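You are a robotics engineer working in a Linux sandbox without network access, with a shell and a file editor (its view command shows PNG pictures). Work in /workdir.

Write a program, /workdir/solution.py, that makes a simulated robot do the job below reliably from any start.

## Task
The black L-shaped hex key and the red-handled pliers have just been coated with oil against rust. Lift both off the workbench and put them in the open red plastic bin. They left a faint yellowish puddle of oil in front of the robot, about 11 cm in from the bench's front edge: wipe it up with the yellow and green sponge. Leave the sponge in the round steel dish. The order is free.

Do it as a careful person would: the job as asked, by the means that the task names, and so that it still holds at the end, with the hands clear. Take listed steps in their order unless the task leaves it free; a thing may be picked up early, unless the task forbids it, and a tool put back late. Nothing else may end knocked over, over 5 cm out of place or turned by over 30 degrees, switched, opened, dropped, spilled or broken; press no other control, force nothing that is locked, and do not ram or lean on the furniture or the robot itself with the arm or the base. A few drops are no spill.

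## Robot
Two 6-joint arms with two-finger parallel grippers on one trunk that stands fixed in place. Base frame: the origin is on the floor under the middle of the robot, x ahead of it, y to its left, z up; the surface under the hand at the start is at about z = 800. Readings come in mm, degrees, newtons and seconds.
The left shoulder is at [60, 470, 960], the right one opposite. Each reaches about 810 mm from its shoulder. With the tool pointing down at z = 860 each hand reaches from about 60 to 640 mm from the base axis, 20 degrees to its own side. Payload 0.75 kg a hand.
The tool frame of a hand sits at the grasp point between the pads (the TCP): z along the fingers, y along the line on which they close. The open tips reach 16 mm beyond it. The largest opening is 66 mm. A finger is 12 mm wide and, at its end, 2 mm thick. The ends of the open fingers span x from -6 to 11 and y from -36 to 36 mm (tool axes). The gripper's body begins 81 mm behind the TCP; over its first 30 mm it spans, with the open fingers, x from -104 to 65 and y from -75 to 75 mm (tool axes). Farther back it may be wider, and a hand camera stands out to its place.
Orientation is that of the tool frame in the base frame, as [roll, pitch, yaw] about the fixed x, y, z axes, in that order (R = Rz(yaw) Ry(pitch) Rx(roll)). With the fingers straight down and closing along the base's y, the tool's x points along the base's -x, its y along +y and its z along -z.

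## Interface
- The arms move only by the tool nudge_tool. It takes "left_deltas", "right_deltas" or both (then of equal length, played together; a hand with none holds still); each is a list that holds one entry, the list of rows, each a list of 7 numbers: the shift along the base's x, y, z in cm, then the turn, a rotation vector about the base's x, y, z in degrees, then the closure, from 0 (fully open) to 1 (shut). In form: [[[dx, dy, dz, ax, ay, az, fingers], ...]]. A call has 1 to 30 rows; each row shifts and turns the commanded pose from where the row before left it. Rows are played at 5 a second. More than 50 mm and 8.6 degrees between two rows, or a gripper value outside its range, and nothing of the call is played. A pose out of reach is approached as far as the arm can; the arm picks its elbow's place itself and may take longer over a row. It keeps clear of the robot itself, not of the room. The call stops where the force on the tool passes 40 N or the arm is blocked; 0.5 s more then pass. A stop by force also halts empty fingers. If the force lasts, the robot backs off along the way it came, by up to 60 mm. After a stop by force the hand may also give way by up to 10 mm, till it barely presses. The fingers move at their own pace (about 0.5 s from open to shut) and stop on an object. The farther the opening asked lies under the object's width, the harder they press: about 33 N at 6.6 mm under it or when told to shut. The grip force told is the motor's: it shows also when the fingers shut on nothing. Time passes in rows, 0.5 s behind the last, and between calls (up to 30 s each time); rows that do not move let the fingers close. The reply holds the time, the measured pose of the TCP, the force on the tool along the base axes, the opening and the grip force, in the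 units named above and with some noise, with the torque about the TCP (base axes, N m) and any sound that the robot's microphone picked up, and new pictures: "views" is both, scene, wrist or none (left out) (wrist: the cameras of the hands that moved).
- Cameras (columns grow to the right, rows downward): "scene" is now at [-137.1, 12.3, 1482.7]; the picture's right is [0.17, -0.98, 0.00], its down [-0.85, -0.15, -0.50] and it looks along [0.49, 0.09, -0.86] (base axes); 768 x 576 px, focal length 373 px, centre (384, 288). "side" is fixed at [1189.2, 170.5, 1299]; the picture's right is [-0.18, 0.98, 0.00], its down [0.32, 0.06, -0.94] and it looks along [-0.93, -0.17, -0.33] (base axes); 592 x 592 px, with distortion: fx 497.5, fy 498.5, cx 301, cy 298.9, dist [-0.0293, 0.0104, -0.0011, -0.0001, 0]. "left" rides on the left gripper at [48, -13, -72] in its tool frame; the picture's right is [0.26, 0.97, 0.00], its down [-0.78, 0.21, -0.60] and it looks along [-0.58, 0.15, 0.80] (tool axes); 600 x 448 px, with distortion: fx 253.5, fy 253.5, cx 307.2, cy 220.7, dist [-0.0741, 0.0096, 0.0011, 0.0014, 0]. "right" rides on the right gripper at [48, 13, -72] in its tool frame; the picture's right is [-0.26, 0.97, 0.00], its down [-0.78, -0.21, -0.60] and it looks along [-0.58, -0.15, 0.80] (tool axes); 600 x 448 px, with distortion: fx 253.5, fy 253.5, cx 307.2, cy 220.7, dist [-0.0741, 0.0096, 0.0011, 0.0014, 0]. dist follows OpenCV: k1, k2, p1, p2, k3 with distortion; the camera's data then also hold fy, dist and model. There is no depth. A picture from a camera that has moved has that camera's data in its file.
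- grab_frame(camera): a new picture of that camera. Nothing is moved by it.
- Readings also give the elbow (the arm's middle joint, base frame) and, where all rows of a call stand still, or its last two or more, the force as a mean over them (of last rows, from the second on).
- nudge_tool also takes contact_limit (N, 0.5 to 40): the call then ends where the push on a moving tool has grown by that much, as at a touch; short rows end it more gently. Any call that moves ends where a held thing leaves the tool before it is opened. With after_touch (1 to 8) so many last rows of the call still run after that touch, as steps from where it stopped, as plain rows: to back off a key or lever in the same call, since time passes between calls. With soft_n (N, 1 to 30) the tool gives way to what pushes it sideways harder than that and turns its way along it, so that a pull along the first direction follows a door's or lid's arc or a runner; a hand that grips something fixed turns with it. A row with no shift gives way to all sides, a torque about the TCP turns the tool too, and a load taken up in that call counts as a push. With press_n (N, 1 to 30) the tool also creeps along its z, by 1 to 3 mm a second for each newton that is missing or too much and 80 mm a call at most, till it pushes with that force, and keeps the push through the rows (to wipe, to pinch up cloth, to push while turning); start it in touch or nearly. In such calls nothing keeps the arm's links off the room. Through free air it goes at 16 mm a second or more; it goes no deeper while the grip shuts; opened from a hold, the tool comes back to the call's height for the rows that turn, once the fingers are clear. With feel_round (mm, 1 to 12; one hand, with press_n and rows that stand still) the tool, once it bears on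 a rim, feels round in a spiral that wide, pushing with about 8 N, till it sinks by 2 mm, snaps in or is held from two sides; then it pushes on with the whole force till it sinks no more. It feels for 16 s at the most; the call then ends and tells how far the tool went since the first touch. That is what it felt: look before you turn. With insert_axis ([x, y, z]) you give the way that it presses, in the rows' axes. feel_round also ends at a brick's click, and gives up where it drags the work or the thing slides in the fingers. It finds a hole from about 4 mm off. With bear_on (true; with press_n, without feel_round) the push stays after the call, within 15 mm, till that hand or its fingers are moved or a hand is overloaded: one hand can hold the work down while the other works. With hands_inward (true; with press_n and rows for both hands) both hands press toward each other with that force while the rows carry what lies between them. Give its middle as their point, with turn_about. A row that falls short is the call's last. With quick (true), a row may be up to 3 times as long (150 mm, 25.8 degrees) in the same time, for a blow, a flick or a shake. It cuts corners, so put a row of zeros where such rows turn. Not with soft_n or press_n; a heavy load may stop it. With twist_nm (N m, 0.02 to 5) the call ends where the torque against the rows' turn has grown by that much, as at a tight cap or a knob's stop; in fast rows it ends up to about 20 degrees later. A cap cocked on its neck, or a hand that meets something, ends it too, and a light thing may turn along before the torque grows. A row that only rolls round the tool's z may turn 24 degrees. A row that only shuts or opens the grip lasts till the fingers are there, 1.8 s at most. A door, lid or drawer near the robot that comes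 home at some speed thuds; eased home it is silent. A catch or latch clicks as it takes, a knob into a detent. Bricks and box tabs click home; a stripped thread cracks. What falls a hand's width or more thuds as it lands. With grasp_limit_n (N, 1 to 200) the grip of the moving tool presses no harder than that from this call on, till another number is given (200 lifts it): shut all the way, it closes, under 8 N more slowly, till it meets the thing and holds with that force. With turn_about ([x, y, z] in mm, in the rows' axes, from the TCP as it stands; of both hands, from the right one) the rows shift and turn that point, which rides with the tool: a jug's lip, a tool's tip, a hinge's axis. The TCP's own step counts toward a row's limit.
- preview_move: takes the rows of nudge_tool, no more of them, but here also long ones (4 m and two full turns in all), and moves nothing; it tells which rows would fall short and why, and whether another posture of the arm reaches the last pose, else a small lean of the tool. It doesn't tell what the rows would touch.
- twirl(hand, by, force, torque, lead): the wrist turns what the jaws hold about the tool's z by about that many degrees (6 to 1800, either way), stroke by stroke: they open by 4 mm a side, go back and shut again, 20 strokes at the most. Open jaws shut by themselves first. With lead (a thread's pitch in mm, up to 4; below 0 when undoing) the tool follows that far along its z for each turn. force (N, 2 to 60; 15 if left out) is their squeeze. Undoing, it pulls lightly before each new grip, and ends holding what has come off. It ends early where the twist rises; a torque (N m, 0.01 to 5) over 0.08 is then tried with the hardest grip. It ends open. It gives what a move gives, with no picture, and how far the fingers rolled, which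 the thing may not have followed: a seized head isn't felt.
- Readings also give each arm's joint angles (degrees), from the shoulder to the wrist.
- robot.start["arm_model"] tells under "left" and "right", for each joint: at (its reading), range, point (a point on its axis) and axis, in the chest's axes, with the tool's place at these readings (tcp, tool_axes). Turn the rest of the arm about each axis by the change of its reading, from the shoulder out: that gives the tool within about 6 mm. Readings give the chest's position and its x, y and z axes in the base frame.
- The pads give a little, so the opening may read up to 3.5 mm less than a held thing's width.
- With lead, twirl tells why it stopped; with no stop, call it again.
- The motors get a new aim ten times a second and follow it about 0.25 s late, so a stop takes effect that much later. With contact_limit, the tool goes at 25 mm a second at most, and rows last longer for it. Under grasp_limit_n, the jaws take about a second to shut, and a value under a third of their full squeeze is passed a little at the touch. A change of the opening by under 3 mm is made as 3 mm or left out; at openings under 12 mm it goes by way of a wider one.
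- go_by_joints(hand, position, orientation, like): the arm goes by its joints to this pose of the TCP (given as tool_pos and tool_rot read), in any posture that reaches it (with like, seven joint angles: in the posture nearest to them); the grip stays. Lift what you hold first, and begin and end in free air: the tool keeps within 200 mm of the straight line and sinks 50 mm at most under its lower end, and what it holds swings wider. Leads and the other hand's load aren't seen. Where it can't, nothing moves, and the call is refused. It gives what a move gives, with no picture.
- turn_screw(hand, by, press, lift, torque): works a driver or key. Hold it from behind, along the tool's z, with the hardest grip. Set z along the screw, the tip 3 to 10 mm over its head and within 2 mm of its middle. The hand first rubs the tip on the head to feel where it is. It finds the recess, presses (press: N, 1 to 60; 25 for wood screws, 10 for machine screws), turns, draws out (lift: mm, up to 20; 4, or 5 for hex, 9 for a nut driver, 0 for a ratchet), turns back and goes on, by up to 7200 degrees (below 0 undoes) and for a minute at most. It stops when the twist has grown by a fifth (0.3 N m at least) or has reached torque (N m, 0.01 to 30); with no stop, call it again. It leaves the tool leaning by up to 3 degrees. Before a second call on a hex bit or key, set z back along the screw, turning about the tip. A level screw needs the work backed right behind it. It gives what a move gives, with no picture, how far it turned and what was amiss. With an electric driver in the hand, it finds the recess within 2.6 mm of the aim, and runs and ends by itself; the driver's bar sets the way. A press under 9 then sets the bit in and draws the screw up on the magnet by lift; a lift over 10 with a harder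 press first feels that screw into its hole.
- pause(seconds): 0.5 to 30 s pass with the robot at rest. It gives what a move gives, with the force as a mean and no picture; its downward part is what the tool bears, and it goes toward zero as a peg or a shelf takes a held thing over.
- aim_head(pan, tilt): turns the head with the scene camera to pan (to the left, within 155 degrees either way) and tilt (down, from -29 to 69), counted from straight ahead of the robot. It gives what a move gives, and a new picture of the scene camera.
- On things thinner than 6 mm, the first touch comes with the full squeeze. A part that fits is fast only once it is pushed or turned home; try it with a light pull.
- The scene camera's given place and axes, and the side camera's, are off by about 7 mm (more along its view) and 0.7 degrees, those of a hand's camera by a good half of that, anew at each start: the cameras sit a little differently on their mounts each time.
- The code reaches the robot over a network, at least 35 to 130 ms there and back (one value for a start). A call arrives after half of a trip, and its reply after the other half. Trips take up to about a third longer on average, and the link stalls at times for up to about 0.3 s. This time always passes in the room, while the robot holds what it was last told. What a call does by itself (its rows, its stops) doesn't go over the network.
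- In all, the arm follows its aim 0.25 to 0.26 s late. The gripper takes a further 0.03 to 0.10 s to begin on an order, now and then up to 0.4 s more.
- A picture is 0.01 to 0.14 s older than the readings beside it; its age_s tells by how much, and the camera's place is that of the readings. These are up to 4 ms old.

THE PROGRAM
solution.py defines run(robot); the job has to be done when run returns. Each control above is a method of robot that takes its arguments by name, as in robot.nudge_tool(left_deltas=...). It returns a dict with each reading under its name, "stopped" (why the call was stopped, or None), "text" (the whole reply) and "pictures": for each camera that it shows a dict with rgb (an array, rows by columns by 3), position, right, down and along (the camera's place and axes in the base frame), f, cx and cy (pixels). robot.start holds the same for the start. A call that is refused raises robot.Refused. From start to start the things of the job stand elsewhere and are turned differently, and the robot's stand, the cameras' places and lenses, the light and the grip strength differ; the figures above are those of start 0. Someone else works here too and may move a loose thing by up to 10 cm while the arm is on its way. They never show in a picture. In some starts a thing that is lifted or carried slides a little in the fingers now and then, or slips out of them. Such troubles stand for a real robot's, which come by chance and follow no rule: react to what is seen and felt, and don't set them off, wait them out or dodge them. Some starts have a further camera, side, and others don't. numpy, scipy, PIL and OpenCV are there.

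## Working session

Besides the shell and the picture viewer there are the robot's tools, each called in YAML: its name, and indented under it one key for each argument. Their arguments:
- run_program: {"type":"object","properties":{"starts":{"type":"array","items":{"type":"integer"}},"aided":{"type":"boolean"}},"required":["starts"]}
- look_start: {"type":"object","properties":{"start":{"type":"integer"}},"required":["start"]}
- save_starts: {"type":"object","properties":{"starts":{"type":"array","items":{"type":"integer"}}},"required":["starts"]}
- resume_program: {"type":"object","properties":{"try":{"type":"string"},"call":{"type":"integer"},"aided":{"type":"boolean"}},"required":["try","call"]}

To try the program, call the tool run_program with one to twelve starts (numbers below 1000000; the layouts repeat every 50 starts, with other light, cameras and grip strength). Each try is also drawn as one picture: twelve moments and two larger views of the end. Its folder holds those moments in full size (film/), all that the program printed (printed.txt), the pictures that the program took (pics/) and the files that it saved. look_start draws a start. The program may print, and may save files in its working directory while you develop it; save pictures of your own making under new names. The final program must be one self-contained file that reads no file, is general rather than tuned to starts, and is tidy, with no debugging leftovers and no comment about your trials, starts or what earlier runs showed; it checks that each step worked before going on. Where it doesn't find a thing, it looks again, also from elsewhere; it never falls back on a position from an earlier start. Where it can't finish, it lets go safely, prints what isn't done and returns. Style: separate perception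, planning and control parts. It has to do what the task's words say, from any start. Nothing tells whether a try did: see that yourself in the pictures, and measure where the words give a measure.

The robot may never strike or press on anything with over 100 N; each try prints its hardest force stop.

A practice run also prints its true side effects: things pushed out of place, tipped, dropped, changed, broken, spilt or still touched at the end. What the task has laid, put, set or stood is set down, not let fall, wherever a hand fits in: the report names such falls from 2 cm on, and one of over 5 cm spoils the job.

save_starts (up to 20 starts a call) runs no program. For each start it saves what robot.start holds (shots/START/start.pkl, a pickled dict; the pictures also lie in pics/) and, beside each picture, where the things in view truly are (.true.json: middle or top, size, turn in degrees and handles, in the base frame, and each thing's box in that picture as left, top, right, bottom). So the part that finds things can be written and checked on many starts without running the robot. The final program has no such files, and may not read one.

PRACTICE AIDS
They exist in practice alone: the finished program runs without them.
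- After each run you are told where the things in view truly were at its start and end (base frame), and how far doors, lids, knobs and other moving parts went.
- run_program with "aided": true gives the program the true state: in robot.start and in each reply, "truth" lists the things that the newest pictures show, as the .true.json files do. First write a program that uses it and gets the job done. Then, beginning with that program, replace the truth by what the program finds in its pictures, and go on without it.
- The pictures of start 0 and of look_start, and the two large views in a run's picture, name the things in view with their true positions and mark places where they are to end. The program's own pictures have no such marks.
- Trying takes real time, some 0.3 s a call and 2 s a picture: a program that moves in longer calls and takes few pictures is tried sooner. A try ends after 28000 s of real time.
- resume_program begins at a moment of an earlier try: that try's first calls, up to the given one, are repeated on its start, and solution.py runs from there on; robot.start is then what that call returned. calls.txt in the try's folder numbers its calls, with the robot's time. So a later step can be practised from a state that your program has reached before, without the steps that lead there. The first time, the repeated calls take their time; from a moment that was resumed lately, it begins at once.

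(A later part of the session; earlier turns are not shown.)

```bash
cd /workdir && cat src/d_control.py src/e_job.py
```

```text
# ======================================================================================
# Control
# ======================================================================================

class Setback(Exception):
    """A step didn't work; the job looks again and goes on from what it finds."""


class Impasse(Setback):
    """A setback that another try is unlikely to get over."""


class Link:
    """The robot and its newest readings."""

    def __init__(self, robot):
        self.robot, self.reply = robot, robot.start

    def call(self, control, **arguments):
        try:
            self.reply = getattr(self.robot, control)(**arguments)
        except self.robot.Refused as refusal:
            raise Setback(f"the robot refused a call: {refusal}") from refusal
        return self.reply

    def head_picture(self):
        return self.robot.grab_frame(camera="scene")["pictures"]["scene"]


class Hand:
    """A hand, moved in the working frame: its readings are corrected by what its camera sees."""

    SLACK = 16.0   # of a lift is lost to the joints' friction

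    def __init__(self, link, arm):
        self.link, self.arm = link, arm
        self.shift, self.twist = np.zeros(3), np.eye(3)
        self.camera_offsets = []
        self.opening = MAX_OPENING
        self.grip = None

    def reading(self, name):
        return np.array(self.link.reply[f"{self.arm.name}_{name}"], float)

    def _as_read(self):
        tool = Rotation.from_euler("xyz", self.reading("tool_rot"), degrees=True).as_matrix()
        return self.reading("tool_pos"), tool

    @property
    def pose(self):
        tcp, tool = self._as_read()
        return self.arm.unwound(as_pose(tcp + tool @ TIP + self.shift, self.twist @ tool))

    @property
    def points(self):
        return self.grip.points(self.arm, True) if self.grip else hand_points(self.arm.sign, self.opening)

    def _near_parts(self):
        parts = [part - TIP for part in finger_parts(self.reading("width"))]
        return parts + [self.grip.load] if self.grip else parts

    def solids(self):
        """The arm, the hand and its load as convex point sets."""
        pose = self.pose
        tool, joint = orientation(pose), corners(*[(-35, 35)] * 3)
        parts = self._near_parts() + [part - TIP for part in body_parts(self.arm.sign)]
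        ends = (self.arm.shoulder, self.arm.shoulder + self.arm.wrist(pose[:3], tool))
        links = [np.vstack([joint + self.reading("elbow"), joint + end]) for end in ends]
        return [part @ tool.T + pose[:3] for part in parts] + links

    def _feels(self, kind):
        return self.reading("width") > 0.4 * HANDLING[kind].width and self.reading("gripper_force") > 1.5

    def _play(self, rows, **options):
        closure = float(1 - self.opening / MAX_OPENING)
        for first in range(0, len(rows), 30):
            deltas = [[[*map(float, row), closure] for row in rows[first:first + 30]]]
            if self.link.call("nudge_tool", **{f"{self.arm.name}_deltas": deltas}, **options)["stopped"]:
                break
        if self.grip and not self._feels(self.grip.kind):
            name, self.grip = self.grip.kind.name, None
            raise Setback(f"the {name} slipped out of the fingers")
        return not self.link.reply["stopped"]

    def follow(self, poses, pace=25.0, **options):
        """Moves through the poses at pace mm a row; False if the robot stopped on the way."""
        chain = [self.pose]
        for pose in map(self.arm.unwound, poses):
            way = pose - chain[-1]
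            count = max(np.linalg.norm(way[:3]) / pace, np.linalg.norm(way[3:]) / (min(pace, 25) * 0.3 * DEG))
            chain += list(np.linspace(chain[-1], pose, int(count) + 2)[1:])
        tools = [self.twist.T @ orientation(pose) for pose in chain]
        tcps = [pose[:3] - tool @ TIP for pose, tool in zip(chain, tools)]
        turns = [Rotation.from_matrix(b @ a.T).as_rotvec(degrees=True) for a, b in zip(tools, tools[1:])]
        return self._play(np.hstack([np.diff(tcps, axis=0) / 10, turns]), **options)

    def move(self, poses, pace=25.0, **options):
        if not self.follow(poses, pace, **options):
            raise Setback(f"the {self.arm.name} arm was stopped: {self.link.reply['stopped']}")

    def lift(self, level, pace=20.0):
        for _ in range(3):
            if self.pose[2] < level - 5:
                self.move([self.arm.within_reach(at_level(self.pose, level + self.SLACK))], pace)

    def descend(self, goal, level):
        """Over the goal, then straight down to the level."""
        self.move([self.arm.within_reach(at_level(goal, z)) for z in (max(self.pose[2], level), level)], 15)

    def line_up(self, goal, level, tolerance):
        """Creeps down to the level, taking out what the joints' friction leaves of the error."""
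        stops = 0
        for _ in range(9):
            height = self.pose[2] - level
            if height < 3 and np.linalg.norm(self.pose[:2] - goal[:2]) < tolerance:
                return
            step = max(0.6 * height, min(height, 8), 0.3)
            stops += not self.follow([at_level(goal, self.pose[2] - step)], 8, contact_limit=15)
            if stops > 1:
                raise Setback(f"the {self.arm.name} hand met something on its way down")

    def touch_down(self, goal, beyond, allowance):
        """Gently down to the goal, or to a touch that comes no more than allowance above it."""
        for _ in range(2):
            self.follow([at_level(goal, goal[2] - beyond)], 5, contact_limit=10)
            if self.pose[2] < goal[2] + allowance:
                return
        raise Setback(f"the {self.arm.name} hand met something on its way down")

    def rub(self, poses):
        self.move([at_level(pose, self.pose[2]) for pose in poses], 15, press_n=4, insert_axis=[0, 0, -1])

    def take_hold(self, grip):
        self.opening = HANDLING[grip.kind].squeeze
        self._play(np.zeros((5, 6)))
        if not self._feels(grip.kind):
            raise Setback(f"the fingers missed the {grip.kind.name}")
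        self.grip = grip

    def let_go(self):
        self.opening, self.grip = self.grip.release, None
        self._play(np.zeros((4, 6)))

    def look(self, reference):
        """The hand camera's view in the working frame; it also renews the correction of the readings."""
        self._play(np.zeros((1, 6)), views="wrist")
        view = View(self.link.reply["pictures"][self.arm.name], reference.wood_tone)
        tcp, tool = self._as_read()
        if len(self.camera_offsets) < 5 and not self.grip and self.reading("width") > MAX_OPENING - 1:
            offset, contrast = camera_offset(view, tcp, tool, self.arm.sign)
            if contrast > 0.55:
                self.camera_offsets.append(offset)
        if self.camera_offsets:
            view.position = view.position + tool @ np.median(self.camera_offsets, axis=0)
        tip, axes = tcp + tool @ TIP, view.axes
        lever = view.position - tip
        view.hide([part @ tool.T + tip for part in self._near_parts()], 6)
        view.position, view.axes = tip + self.shift + self.twist @ lever, self.twist @ axes
        register(view, reference, 10, 4 * DEG)
        self.twist = view.axes @ axes.T
        self.shift = view.position - self.twist @ lever - tip
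        return view
# ======================================================================================
# The job
# ======================================================================================

class Worker:
    """Keeps track of the bench, and takes, carries and sets down things with the two hands."""

    def __init__(self, robot):
        self.link = Link(robot)
        self.hands = {arm: Hand(self.link, arm) for arm in (LEFT, RIGHT)}
        self.things = {}        # what is known to stand on the bench
        self.in_bin = set()
        self.ruled_out = []     # what the head camera took for a thing and a close look didn't
        self.reference = None
        self.ground = np.zeros((2, *GROUND.shape), np.float32)

    # ---- looking ---------------------------------------------------------------------

    def holder(self, kind):
        return next((hand for hand in self.hands.values() if hand.grip and hand.grip.kind is kind), None)

    def terrain(self, without=None):
        return Terrain(*self.ground, [thing for kind, thing in self.things.items() if kind is not without])

    def head_view(self):
        view = View(self.link.head_picture())
        for hand in self.hands.values():
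            view.hide(hand.solids(), 8)
        return view

    def resting(self, view, thing):
        """The sponge lies higher in the dish than on the bench, which shifts it in a picture."""
        if thing.kind is not SPONGE or DISH not in self.things:
            return thing
        floor = DISH_FLOOR * (self.things[DISH].distance(thing.xy) < -25)
        return thing if floor == thing.floor else refine(view, replace(thing, floor=floor))

    def survey(self):
        """Looks over the bench with the head camera; True if anything has moved."""
        view, before = self.head_view(), dict(self.things)
        for kind in (BIN, SPONGE, DISH, PLIERS, KEY):
            if kind in self.in_bin or self.holder(kind):
                continue
            known = self.things.pop(kind, None)
            thing = follow_up(view, kind, known)
            if thing and (thing is known or not any(
                    other.kind is kind and thing.shift_from(other) < 25 for other in self.ruled_out)):
                self.things[kind] = self.resting(view, thing)
                view.hide(self.things[kind].solids() if kind in (BIN, SPONGE) else [], 1)
        return self.things != before

    def map_bench(self):
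        """Takes the head picture that all later ones are compared with."""
        self.park_all()
        for pan, tilt in ((0, 50), (20, 55), (-20, 55), (0, 45)):
            self.link.call("aim_head", pan=pan, tilt=tilt)
            self.things.clear()
            self.survey()
            if BIN in self.things:
                break
        reference = self.head_view()
        for thing in self.things.values():
            reference.hide(thing.solids(), 3)
        self.ground, self.reference = map_ground(reference), reference

    def look(self, hand, into_bin=False):
        view = hand.look(self.reference)
        if BIN in self.things and not into_bin:
            view.hide(self.things[BIN].solids(), 4)
        return view

    def look_closely(self, hand, kind, tolerance):
        """Takes the thing's place from the hand's camera."""
        view = self.look(hand)
        known = self.things.pop(kind)
        thing = track(view, known)
        if not thing:
            self.ruled_out.append(known)
            raise Setback(f"the {kind.name} isn't where it seemed to be")
        self.things[kind] = thing = self.resting(view, thing)
        if thing.shift_from(known) > tolerance:
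            raise Setback(f"the {kind.name} lies elsewhere")
        return thing

    def look_into_bin(self, hand, kind):
        if shows_in_bin(self.look(hand, into_bin=True), kind, self.things[BIN]):
            self.in_bin.add(kind)

    def search(self, kind):
        """Looks for a thing with the head, then with the hands' cameras from place to place."""
        self.park_all()
        self.survey()
        for spot in search_spots(self.things.get(BIN)):
            if kind in self.things or kind in self.in_bin or kind is BIN:
                break
            arm, pose = plan_viewpoint(spot)
            hand = self.hands[arm]
            if not hand.grip:
                hand.opening = MAX_OPENING
            self.travel(hand, pose, pose[2])
            if kind in (KEY, PLIERS) and BIN in self.things and self.things[BIN].distance(spot) < 0:
                self.look_into_bin(hand, kind)
                continue
            view = self.look(hand)
            thing = find_flat(view, kind, spot, 180)
            if convincing(thing):
                self.things[kind] = self.resting(view, thing)
        if kind not in self.things and kind not in self.in_bin:
            self.ruled_out.clear()
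            raise Impasse(f"the {kind.name} can't be found")

    def locate(self, kind):
        if kind not in self.things:
            self.search(kind)
        return self.things.get(kind)

    def inspect_oil(self):
        self.park_all()
        self.survey()
        return oil_film([self.head_view() for _ in range(2)], self.things.values())

    # ---- moving ----------------------------------------------------------------------

    def park(self, hand):
        """Out of the other arm's way and out of the head camera's."""
        spot = hand.arm.parking
        if np.linalg.norm(hand.pose[:3] - spot[:3]) > 50:
            route = plan_route(hand.arm, hand.pose, spot, hand.points, self.terrain(), BENCH + 170)
            hand.lift(route[0][2])
            hand.move([at_level(pose, z) for pose, z in zip(route, np.linspace(route[0][2], spot[2], len(route)))][1:], 40)

    def park_all(self):
        for hand in self.hands.values():
            self.park(hand)

    def travel(self, hand, goal, least):
        """Goes to over the goal, no lower than the level least."""
        self.park(self.hands[hand.arm.other])
        route = plan_route(hand.arm, hand.pose, goal, hand.points, self.terrain(), least)
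        hand.lift(route[0][2])
        hand.move(route[1:], 25 if hand.grip else 35)

    def hover(self, hand, goal, height):
        """Goes to over the goal and makes sure that nothing has moved meanwhile."""
        self.travel(hand, goal, goal[2] + height)
        if self.survey():
            raise Setback("something on the bench has moved")

    def take(self, plan):
        hand, grip, kind = self.hands[plan.arm], plan.grip, plan.grip.kind
        handling = HANDLING[kind]
        hand.opening = MAX_OPENING
        self.hover(hand, plan.pose, 100)
        thing = self.look_closely(hand, kind, 18)
        top = BENCH + thing.floor + kind.height
        hand.opening = grip.opening
        hand.descend(grip.pose(thing), top + 40)
        goal = grip.pose(self.look_closely(hand, kind, 12))
        hand.line_up(goal, top + 8, (grip.opening - handling.width) / 5)
        hand.touch_down(goal, 0 if handling.depth else 2, 5)
        hand.take_hold(grip)
        del self.things[kind]
        hand.lift(goal[2] + 15, 10)

    def lower_load(self, hand, goal, allowance):
        self.hover(hand, goal, 45)
        self.look(hand)
        hand.descend(goal, max(goal[2] + 20, hand.pose[2] - 30))
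        hand.line_up(goal, goal[2] + 25, 3)
        hand.touch_down(goal, 2, allowance)

    def set_down(self, plan, allowance=10):
        """Lowers the load and lets go; returns where it should lie."""
        hand = self.hands[plan.arm]
        self.lower_load(hand, plan.pose, allowance)
        thing = plan.grip.thing_at(hand.pose)
        hand.let_go()
        return thing

    def wipe(self, plan):
        hand = self.hands[plan.arm]
        self.lower_load(hand, plan.pose[0, 0], 10)
        for start, end in [*plan.pose, *plan.pose[::-1]]:
            hand.rub([start, end, start])

    def withdraw(self):
        """Sets down whatever is still held and takes both hands clear."""
        for hand in self.hands.values():
            for _ in range(3):
                with suppress(Setback):
                    if hand.grip:
                        plan = plan_rest(hand.arm, hand.grip, self.terrain(), hand.pose[:2])
                        self.things[hand.grip.kind] = self.set_down(need(plan, "there is no free place"))
                    self.park(hand)


def need(plan, complaint):
    if not plan:
        raise Impasse(complaint)
    return plan


class Job:
    def __init__(self, robot):
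        self.worker = Worker(robot)
        self.drippers = []      # the tools where they first lay
        self.oil = None         # points that are still to be wiped
        self.wiped = False

    def persist(self, done, step, *arguments):
        """Repeats a step, each time from what is known by then, till it is done or hopeless."""
        patience = 16
        while not done() and patience > 0:
            patience -= 1
            try:
                step(*arguments)
            except Setback as setback:
                print(f"Looking again: {setback}.")
                patience -= 6 * isinstance(setback, Impasse)
        return done()

    # ---- the tools -------------------------------------------------------------------

    def stow(self, kind):
        worker = self.worker
        box, hand = worker.locate(BIN), worker.holder(kind)
        if hand:
            plan = plan_delivery(hand.arm, hand.grip, box, worker.terrain(), hand.pose[:2])
            if plan and box.distance(plan.pose) < 0:
                worker.set_down(plan, 15)
                hand.lift(BENCH + 160)
                worker.look_into_bin(hand, kind)
            else:
                plan = plan or plan_rest(hand.arm, hand.grip, worker.terrain(), hand.pose[:2])
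                worker.things[kind] = worker.set_down(need(plan, f"there is no place for the {kind.name}"))
        elif worker.locate(kind):
            plan = plan_stowing(worker.things[kind], box, worker.terrain(kind))
            worker.take(need(plan, f"the {kind.name} can't be reached"))

    # ---- the oil and the sponge ------------------------------------------------------

    def sponge_in_dish(self):
        things = self.worker.things
        return SPONGE in things and DISH in things and np.linalg.norm(things[SPONGE].xy - things[DISH].xy) < 25

    def use_sponge(self):
        worker = self.worker
        dish, hand = worker.locate(DISH), worker.holder(SPONGE)
        if not hand:
            plan = plan_sponging(worker.locate(SPONGE), self.oil, dish, worker.terrain(SPONGE))
            worker.take(need(plan, "the sponge can't be taken and used"))
        elif self.oil is not None:
            worker.wipe(need(plan_wipe(hand.arm, hand.grip, self.oil, worker.terrain()), "the oil can't be reached"))
            self.oil = None
        else:
            plan = need(plan_dish(hand.arm, hand.grip, dish, worker.terrain()), "the dish can't be reached")
            worker.things[SPONGE] = replace(worker.set_down(plan), floor=DISH_FLOOR)
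            hand.lift(BENCH + 110)
            worker.look_closely(hand, SPONGE, np.inf)

    def clean(self):
        """Wipes the puddle and puts the sponge in the dish, and again while any oil shows."""
        puddle, strength = find_puddle(self.worker.inspect_oil()[0], self.drippers)
        self.oil = OIL.points[widened(puddle, 8)] if strength > FAINTEST_OIL else None
        for _ in range(4):
            if not self.persist(lambda: self.oil is None and self.sponge_in_dish(), self.use_sponge):
                return
            film, _ = self.worker.inspect_oil()
            rest = oil_left(film, puddle, strength)
            self.wiped = strength > FAINTEST_OIL and not rest.any()
            self.oil = OIL.points[widened(rest, 15)] if rest.any() else None
            if self.oil is None and self.sponge_in_dish():
                return

    def carry_out(self):
        worker = self.worker
        if self.persist(lambda: worker.reference is not None, worker.map_bench):
            self.drippers = [worker.things[kind] for kind in (PLIERS, KEY) if kind in worker.things]
            for kind in (KEY, PLIERS, KEY):
                if not self.persist(lambda: kind in worker.in_bin, self.stow, kind):
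                    worker.withdraw()
            self.clean()
        worker.withdraw()

    def undone(self):
        left = [f"the {kind.name} in the bin" for kind in (KEY, PLIERS) if kind not in self.worker.in_bin]
        return left + ["the oil wiped up"] * (not self.wiped) + ["the sponge in the dish"] * (not self.sponge_in_dish())


def run(robot):
    job = Job(robot)
    job.carry_out()
    undone = job.undone()
    print("Not done: " + ", ".join(undone) + "." if undone else "Done.")
```

```bash
cd /workdir && cat src/b_perception.py
```

```text
# ======================================================================================
# Perception
# ======================================================================================

class Grid:
    """A raster on the bench; rows run along x and columns along y."""

    def __init__(self, middle, half, step):
        half = np.broadcast_to(half, 2)
        self.step = step
        self.origin = np.array(middle[:2], float) - half
        self.shape = tuple(int(2 * h / step) + 1 for h in half)

    def xy(self, index):
        return self.origin + np.asarray(index) * self.step

    def index(self, xy):
        return (np.asarray(xy)[..., :2] - self.origin) / self.step

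    @cached_property
    def points(self):
        return self.xy(np.moveaxis(np.indices(self.shape), 0, -1))


def disc(radius):
    size = 2 * int(round(radius)) + 1
    return cv2.getStructuringElement(cv2.MORPH_ELLIPSE, (size, size))


def blur(image, sigma):
    rows, columns = np.broadcast_to(sigma, 2)
    return cv2.GaussianBlur(image.astype(np.float32), (0, 0), sigmaX=float(columns), sigmaY=float(rows))


def masked_blur(image, mask, sigma):
    return blur(image * mask, sigma) / (blur(mask, sigma) + 1e-4)


def climb(score, start, steps, tolerance=0.02):
    """The nearest maximum of score."""
    start, steps = np.array(start, float), np.array(steps, float)
    simplex = np.vstack([np.zeros(len(start)), np.eye(len(start))])
    found = minimize(lambda x: -score(start + x * steps), simplex[0], method="Nelder-Mead",
                     options={"initial_simplex": simplex, "xatol": tolerance, "fatol": 1e-3})
    return start + found.x * steps


class View:
    """A picture with its camera. Tones are log(R/G), log(B/G) and log(G), less the wood's."""

    def __init__(self, picture, wood_tone=None):
        self.rgb = np.ascontiguousarray(picture["rgb"])
        self.position = np.array(picture["position"], float)
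        axes = np.array([picture["right"], picture["down"], picture["along"]]).T
        self.axes = Rotation.from_matrix(axes).as_matrix()
        self.focal = np.array([picture["f"], picture.get("fy", picture["f"])])
        self.centre = np.array([picture["cx"], picture["cy"]])
        self.distortion = picture.get("dist")
        self.clear = np.ones(self.rgb.shape[:2], np.float32)
        red, green, blue = np.moveaxis(np.log(blur(self.rgb, 0.6) + 4), -1, 0)
        tones = np.dstack([red - green, blue - green, green])
        self.wood_tone = self._wood_tone(tones, wood_tone)
        self.tones = tones - self.wood_tone

    def _wood_tone(self, tones, earlier):
        grid = Grid(ZONE_MIDDLE, (170, 500), 4)
        samples = self.from_above(tones, grid, 0)[self.from_above(self.clear, grid, 0) > 0.99]
        tone = np.array([0.11, -0.38, 4.8], np.float32) if earlier is None else earlier
        windows = [(0.25, 0.22, 1.1), (0.1, 0.12, 0.6)] if earlier is None else [(0.08, 0.1, 0.6)]
        for window in windows:
            alike = samples[np.all(np.abs(samples - tone) < window, axis=1)]
            if len(alike) > 300:
                tone = np.median(alike, axis=0)
        return tone

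    def project(self, points):
        seen = (points - self.position) @ self.axes
        x, y = np.moveaxis(np.clip(seen[..., :2] / np.maximum(seen[..., 2:], 1e-3), -2, 2), -1, 0)
        if self.distortion is not None:
            k1, k2, p1, p2, k3 = self.distortion
            r2 = x * x + y * y
            gain = 1 + r2 * (k1 + r2 * (k2 + r2 * k3))
            x, y = (x * gain + 2 * p1 * x * y + p2 * (r2 + 2 * x * x),
                    y * gain + p1 * (r2 + 2 * y * y) + 2 * p2 * x * y)
        return np.stack([x, y], -1) * self.focal + self.centre

    def from_above(self, image, grid, height):
        """The image resampled on a level plane; zero outside the picture."""
        pixels = self.project(at_height(grid.points, height)).astype(np.float32)
        return cv2.remap(image, pixels[..., 0], pixels[..., 1], cv2.INTER_LINEAR)

    def sample(self, image, points):
        return map_coordinates(image, np.moveaxis(self.project(points), -1, 0)[::-1], order=1)

    def hide(self, parts, margin):
        """Marks what these convex parts cover as not in view."""
        covered = np.zeros(self.clear.shape, np.uint8)
        for part in parts:
            cv2.fillConvexPoly(covered, cv2.convexHull(self.project(part).round().astype(np.int32)), 1)
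        self.clear[cv2.dilate(covered, disc(margin)) > 0] = 0

    @cached_property
    def colours(self):
        """For each colour, how surely each pixel has it."""
        u, v, light = np.moveaxis(self.tones, -1, 0)
        red, green = ramp(u, 0.14, 0.34), ramp(u, -0.2, -0.42) * ramp(v, 0.35, 0.25)
        grey = ramp(v, 0.08, 0.2) * ramp(np.abs(u + 0.1), 0.25, 0.15)
        wood = (np.abs(u) < 0.11) & (v < 0.13) & (v > -0.25) & (light > -0.85) & (light < 0.45)
        dark = np.maximum(ramp(light, -0.3, -0.9), grey * ramp(light, 0.1, -0.2))
        return {"red": red, "green": green, "steel": grey, "wood": wood.astype(np.float32),
                "yellow": ramp(v, -0.25, -0.45) * (1 - red), "dark": dark * (1 - red) * (1 - green)}


# ---- where a hand's camera is --------------------------------------------------------

def wood_grain(view, grid, finest):
    """The bench's grain from above, at even contrast, and where it shows."""
    wood = cv2.morphologyEx(view.colours["wood"], cv2.MORPH_CLOSE, np.ones((2, 2), np.uint8))
    shows = view.from_above(cv2.erode(wood, np.ones((5, 5), np.uint8)) * view.clear, grid, 0) > 0.99
    light = view.from_above(view.tones[..., 2], grid, 0)
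    grain = (masked_blur(light, shows, finest / grid.step) - masked_blur(light, shows, 9 / grid.step)) * shows
    contrast = np.sqrt(masked_blur(grain * grain, shows, 20 / grid.step)) + 0.01
    return np.clip(grain / contrast, -2, 2).astype(np.float32), shows.astype(np.float32)


def match_patches(grain, shows, reference, reference_shows, reach, size=26):
    """For patches of grain: their places, their places in the reference, and the likeness."""
    padded, matches = np.pad(reference, reach), []
    for i, j in product(*(range(0, n - size, size // 2) for n in grain.shape)):
        patch, mask = grain[i:i + size, j:j + size], shows[i:i + size, j:j + size]
        if mask.mean() < 0.5 or reference_shows[i:i + size, j:j + size].mean() < 0.5:
            continue
        area = padded[i:i + size + 2 * reach, j:j + size + 2 * reach]
        energy = np.maximum(cv2.matchTemplate(area * area, mask, cv2.TM_CCORR), 0.2 * size * size)
        like = cv2.matchTemplate(area, patch, cv2.TM_CCORR) / np.sqrt((patch * patch).sum() * energy + 1e-6)
        u, v = np.unravel_index(like.argmax(), like.shape)
        if like[u, v] > 0.3 and 0 < u < 2 * reach and 0 < v < 2 * reach:
            fine = [(a - c) / (2 * (a - 2 * b + c) - 1e-9) for a, b, c in (like[u - 1:u + 2, v], like[u, v - 1:v + 2])]
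            place = np.argwhere(mask).mean(0) + (i, j)
            matches.append([*place, *(place + (u - reach, v - reach) + fine), like[u, v]])
    matches = np.array(matches).reshape(-1, 5)
    return matches[:, :2], matches[:, 2:4], matches[:, 4]


def register(view, reference, doubt, doubt_angle):
    """Corrects the view's camera so that its wood grain lies on the reference's. False if it can't."""
    position, axes = view.position, view.axes
    height = position[2] - BENCH
    grid = Grid(position + axes[:, 2] * height * 0.6, min(300, 1.3 * height + 40), 2.0)
    known = wood_grain(reference, grid, 1.5)
    change, agree = np.zeros(6), np.zeros(0, bool)
    for reach, scales in ((2 * doubt + 2 * doubt_angle * height, (12, 6, 3)), (12, (4, 2)), (6, (1.5,))):
        here, there, likeness = match_patches(*wood_grain(view, grid, 2.2), *known, int(reach / grid.step))
        if len(here) < 10:
            agree = np.zeros(0, bool)
            break
        rays = (at_height(grid.xy(here), 0) - view.position) @ view.axes @ axes.T

        def misses(x):
            start, ways = position + x[:3], rays @ turned(x[3:]).T
            return start[:2] + ways[:, :2] * ((BENCH - start[2]) / ways[:, 2:]) - grid.xy(there)

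        def residuals(x, scale):
            miss = misses(x)
            square = (miss * miss).sum(1) + 1e-9
            weight = 2 * likeness * np.sqrt(np.log1p(square / scale ** 2) / square)
            return np.r_[(miss * weight[:, None]).ravel(), x[:3] / doubt, x[3:] / doubt_angle]

        for scale in scales:
            change = least_squares(residuals, change, args=(scale,), method="lm", max_nfev=200,
                                   x_scale=[5, 5, 5, 0.03, 0.03, 0.03]).x
        view.position, view.axes = position + change[:3], turned(change[3:]) @ axes
        agree = (np.linalg.norm(misses(change), axis=1) < 2.5) & (likeness > 0.55)
    if agree.sum() >= 14 and agree.mean() > 0.55:
        return True
    view.position, view.axes = position, axes
    return False


def camera_offset(view, tcp, tool, sign):
    """How far a hand's camera sits from its nominal place (tool axes), by the open fingertips.

    Returns the offset and how crisply the fingertips showed."""
    outline = TIP_OUTLINE * [1, sign, 1]
    share = np.linspace(0.1, 0.9, 9)[:, None]
    bright = np.log(blur(view.rgb.max(2), 0.8) + 10)

    def contrast(image, offset):
        pixels = view.project((outline - offset) @ tool.T + tcp)
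        starts, ways = pixels[:, :-1, None], np.diff(pixels, axis=1)[:, :, None]
        outward = ways[..., ::-1] * [1, -1] / np.linalg.norm(ways, axis=-1, keepdims=True)
        outward *= 1.5 * sign * np.array([1, -1])[:, None, None, None]
        outer, inner = (map_coordinates(image, np.moveaxis(starts + ways * share + s * outward, -1, 0)[::-1], order=1)
                        for s in (1, -1))
        return np.clip(outer - inner, -1, 1.5).mean()

    soft = blur(bright, 2)
    offset = max(corners(span(-9, 9, 1.5), span(-7.5, 7.5, 1.5), span(-9, 9, 3)), key=lambda o: contrast(soft, o))
    for image in (soft, bright):
        offset = climb(lambda o: contrast(image, o), offset, (1, 1, 1))
    return offset, contrast(bright, offset)


# ---- where the things are ------------------------------------------------------------

@lru_cache(None)
def template(kind, step):
    """Points in and round a thing's mark, with weights that sum to 1/2 and to -1/2."""
    axis = span(-kind.radius - kind.rim, kind.radius + kind.rim, step)
    points = np.stack(np.meshgrid(axis, axis), -1).reshape(-1, 2)
    depth = kind.mark(points)
    inside, around = (depth < 0) & (depth > -kind.hollow), (depth > 0) & (depth < kind.rim)
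    weights = inside / inside.sum() / 2 - around / around.sum() / 2
    return points[inside | around], weights[inside | around]


def evidence(view, kind, grid, floor):
    """From above: 1 where the mark's colour shows and -1 where another does; and what is in view."""
    height = floor + kind.mark_height
    clear = (view.from_above(view.clear, grid, height) > 0.99).astype(np.float32)
    if kind.colour == "thin dark":
        dark = view.from_above(view.colours["dark"], grid, height) * clear
        has = dark - cv2.morphologyEx(dark, cv2.MORPH_OPEN, disc(9 / grid.step))
    else:
        has = view.from_above(view.colours[kind.colour], grid, height)
    return (2 * has - 1) * clear, clear


def refine(view, thing):
    """The best fit of a flat mark close to where the thing is thought to lie."""
    kind = thing.kind
    grid = Grid(thing.xy, kind.radius + 40, 1.0)
    points, weights = template(kind, 1.5)
    sharp, seen = evidence(view, kind, grid, thing.floor)

    def values(image, pose):
        return map_coordinates(image, grid.index(Thing(kind, *pose, thing.side).world(points)).T, order=1)

    pose = (thing.x, thing.y, thing.yaw)
    for image, step in ((blur(sharp, 2.5), 3), (blur(sharp, 0.8), 1)):
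        pose = climb(lambda p: weights @ values(image, p), pose, (step, step, step * DEG), 0.05)
    seen, has, inside = values(seen, pose), values(sharp, pose), weights > 0
    match = sum(sign * has[part].sum() / max(seen[part].sum(), 5) for sign, part in ((0.5, inside), (-0.5, ~inside)))
    return Thing(kind, *pose, thing.side, thing.floor, match, seen[inside].mean())


def find_flat(view, kind, middle=ZONE_MIDDLE, half=ZONE_HALF, floor=0.0):
    """The best fit of a flat mark anywhere in an area."""
    grid = Grid(middle, np.add(half, 40), 3.0)
    image, _ = evidence(view, kind, grid, floor)
    points, weights = template(kind, 1.5)
    size = 2 * int((kind.radius + kind.rim) / grid.step + 2) + 1
    peaks = []
    yaws = np.arange(0, kind.symmetry, 5 * DEG) if kind.symmetry else [0.0]
    for yaw, side in product(yaws, (1, -1) if kind.handed else (1,)):
        kernel = np.zeros((size, size), np.float32)
        cells = np.round(Thing(kind, 0, 0, yaw, side).world(points) / grid.step).astype(int) + size // 2
        np.add.at(kernel, tuple(cells.T), weights)
        score = cv2.filter2D(image, -1, kernel, borderType=cv2.BORDER_CONSTANT)
        best = np.unravel_index(score.argmax(), score.shape)
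        peaks.append((score[best], Thing(kind, *grid.xy(best), yaw, side, floor)))
    rivals = []
    for _, thing in sorted(peaks, key=lambda peak: -peak[0]):
        if len(rivals) < 3 and all(thing.shift_from(other) > 40 for other in rivals):
            rivals.append(thing)
    return max((refine(view, thing) for thing in rivals), key=lambda t: t.match * t.visible)


def find_bin(view):
    """The bin, by its red silhouette in a picture of the head camera; None if nothing is red."""
    grid = Grid(ZONE_MIDDLE, ZONE_HALF, 4.0)
    red = view.colours["red"]
    solid = cv2.morphologyEx((view.from_above(red * view.clear, grid, 62) > 0.5).astype(np.uint8),
                             cv2.MORPH_OPEN, disc(4))
    count, _, stats, middles = cv2.connectedComponentsWithStats(solid)
    if count < 2:
        return None
    middle = grid.xy(middles[1 + stats[1:, cv2.CC_STAT_AREA].argmax()][::-1])
    origin, size, zoom = view.project(at_height(middle, 62)).round() - 130, 260, 2
    to_window = np.array([[zoom, 0, -zoom * origin[0]], [0, zoom, -zoom * origin[1]]])
    clear, has = (cv2.warpAffine(image, to_window, (size * zoom,) * 2) for image in (view.clear, red))
    signed = (2 * has - 1) * clear

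    def silhouette(pose):
        mask = np.zeros(signed.shape, np.uint8)
        for face in (view.project(Thing(BIN, *pose).solids()) - origin) * zoom:
            cv2.fillConvexPoly(mask, np.round(face * 16).astype(np.int32), 1, shift=4)
        return mask

    def score(pose):
        mask = silhouette(pose)
        return cv2.mean(signed, mask)[0] * cv2.countNonZero(mask) / 1e3

    rough = [climb(score, (*middle, yaw), (15, 15, 10 * DEG), 0.15) for yaw in np.arange(0, 2 * np.pi, 45 * DEG)]
    best = max(rough, key=score)
    pose = max((climb(score, best + (0, 0, turn), (4, 4, 3 * DEG)) for turn in (0, np.pi)), key=score)
    mask = silhouette(pose) > 0
    return Thing(BIN, *pose, match=signed[mask].sum() / max(clear[mask].sum(), 1), visible=clear[mask].mean())


def find(view, kind):
    return find_bin(view) if kind is BIN else find_flat(view, kind)




def convincing(thing):
    return thing is not None and thing.match * np.sqrt(thing.visible) > thing.kind.least_match


def track(view, thing):
    """The thing as this view shows it at or near its known place; None if it isn't seen there."""
    seen = refine(view, thing)
    if not convincing(seen) or seen.shift_from(thing) > 6:
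        seen = max(seen, find_flat(view, thing.kind, thing.xy, 120, thing.floor), key=lambda t: t.match * t.visible)
    return seen if convincing(seen) else None


def follow_up(view, kind, known):
    """Where the thing is by the head camera: known as long as the view doesn't contradict it."""
    if known and kind is not BIN:
        near = refine(view, known)
        if near.match > 0.7 * kind.least_match and near.visible > 0.2 and near.shift_from(known) < 14:
            return known
    seen = find(view, kind)
    if convincing(seen) and (not known or seen.visible > 0.5):
        return known if known and seen.shift_from(known) < 14 else seen
    hidden = known and view.sample(view.clear, np.vstack(known.solids())).mean() < 0.7
    return known if hidden else None


def shows_in_bin(view, kind, box):
    """Whether this view, from above, shows the tool lying in the bin."""
    seen = find_flat(view, PLIERS_HEAD if kind is PLIERS else kind, box.xy, 90, BIN_FLOOR + 2)
    return convincing(seen) and box.distance(seen.world((45, 0))) < -8


# ---- the oil -------------------------------------------------------------------------

OIL = Grid((430, 0), (230, 400), 2.0)
FAINTEST_OIL = 0.024


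def widened(mask, by):
    return cv2.dilate(mask.astype(np.uint8), disc(by / OIL.step)) > 0


def oil_film(views, things):
    """How much yellower than the rest of its plank the bare bench is, and where that can be judged."""
    red, blue, light = np.moveaxis(np.mean([view.from_above(view.tones, OIL, 0) for view in views], axis=0), -1, 0)
    bare = np.min([view.from_above(view.colours["wood"] * view.clear, OIL, 0) for view in views], axis=0) > 0.99
    for thing in things:
        bare &= thing.distance(OIL.points) > thing.kind.height / 6
    bare = cv2.erode(bare.astype(np.uint8), disc(1)) > 0
    bare &= masked_blur(light, bare, 3) > masked_blur(light, bare, 40) - 0.3    # not in shadow
    bare &= masked_blur(red, bare, 3) < masked_blur(red, bare, 40) + 0.025     # nor lit by something red
    blue, film = masked_blur(blue, bare, 1.2), np.zeros(OIL.shape)
    for _ in range(3):
        film = masked_blur(blue, bare & (film < 0.015), (2, 25)) - blue
    return cv2.morphologyEx(film * bare, cv2.MORPH_OPEN, disc(2)), bare


def find_puddle(film, sources):
    """The strongest patch of film by the places of the things that dripped, and how strong it is."""
    nearness = np.max([ramp(thing.distance(OIL.points), 120, 20) for thing in sources], axis=0)
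    peak = np.unravel_index((blur(film, 8) * nearness).argmax(), OIL.shape)
    distance = np.linalg.norm(OIL.points - OIL.xy(peak), axis=-1)
    strength = np.percentile(film[distance < 20], 75)
    oily = ((film > 0.4 * strength) & (distance < 70)) | (distance < 20)
    _, labels = cv2.connectedComponents(widened(oily, 6).astype(np.uint8))
    return labels == labels[peak], strength


def oil_left(film, puddle, strength):
    """Where film still shows in and round the puddle; specks don't count."""
    oily = (film > max(0.35 * strength, FAINTEST_OIL)) & widened(puddle, 15)
    return cv2.morphologyEx(oily.astype(np.uint8), cv2.MORPH_OPEN, disc(2)) > 0


# ---- the bench and what else stands on it --------------------------------------------

GROUND = Grid((450, 0), (500, 900), 2.0)
PLATFORM_EDGE, PLATFORM_HEIGHT = 175.0, 40.0   # what the arms are mounted on


def map_ground(view):
    """Where the bench top is, and the most that can stand on it, from all that isn't wood."""
    coarse = Grid(GROUND.xy(np.array(GROUND.shape) // 2), (500, 900), 4.0)
    wood = view.colours["wood"] * view.clear
    seen = cv2.morphologyEx((view.from_above(wood, coarse, 0) > 0.5).astype(np.uint8), cv2.MORPH_OPEN, disc(3))
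    _, labels, stats, _ = cv2.connectedComponentsWithStats(cv2.morphologyEx(seen, cv2.MORPH_CLOSE, disc(2)))
    hull = cv2.convexHull(cv2.findNonZero((labels == 1 + stats[1:, cv2.CC_STAT_AREA].argmax()).astype(np.uint8)))
    bench = cv2.fillConvexPoly(np.zeros(coarse.shape, np.uint8), hull, 1)
    other = (view.clear - wood) * (view.tones[..., 2] < 0.3)
    other = cv2.morphologyEx(cv2.morphologyEx(other, cv2.MORPH_OPEN, disc(2)), cv2.MORPH_CLOSE, disc(5))
    standing = (cv2.erode(bench, disc(6)) > 0) | (coarse.points[..., 0] > ZONE_MIDDLE[0])
    heights = PLATFORM_HEIGHT * (coarse.points[..., 0] < PLATFORM_EDGE)
    for height in range(0, 300, 10):
        standing &= view.from_above(other, coarse, height) > 0.5
        heights += 10 * standing
    return [cv2.resize(image.astype(np.float32), GROUND.shape[::-1], interpolation=cv2.INTER_NEAREST)
            for image in (bench, heights)]
```

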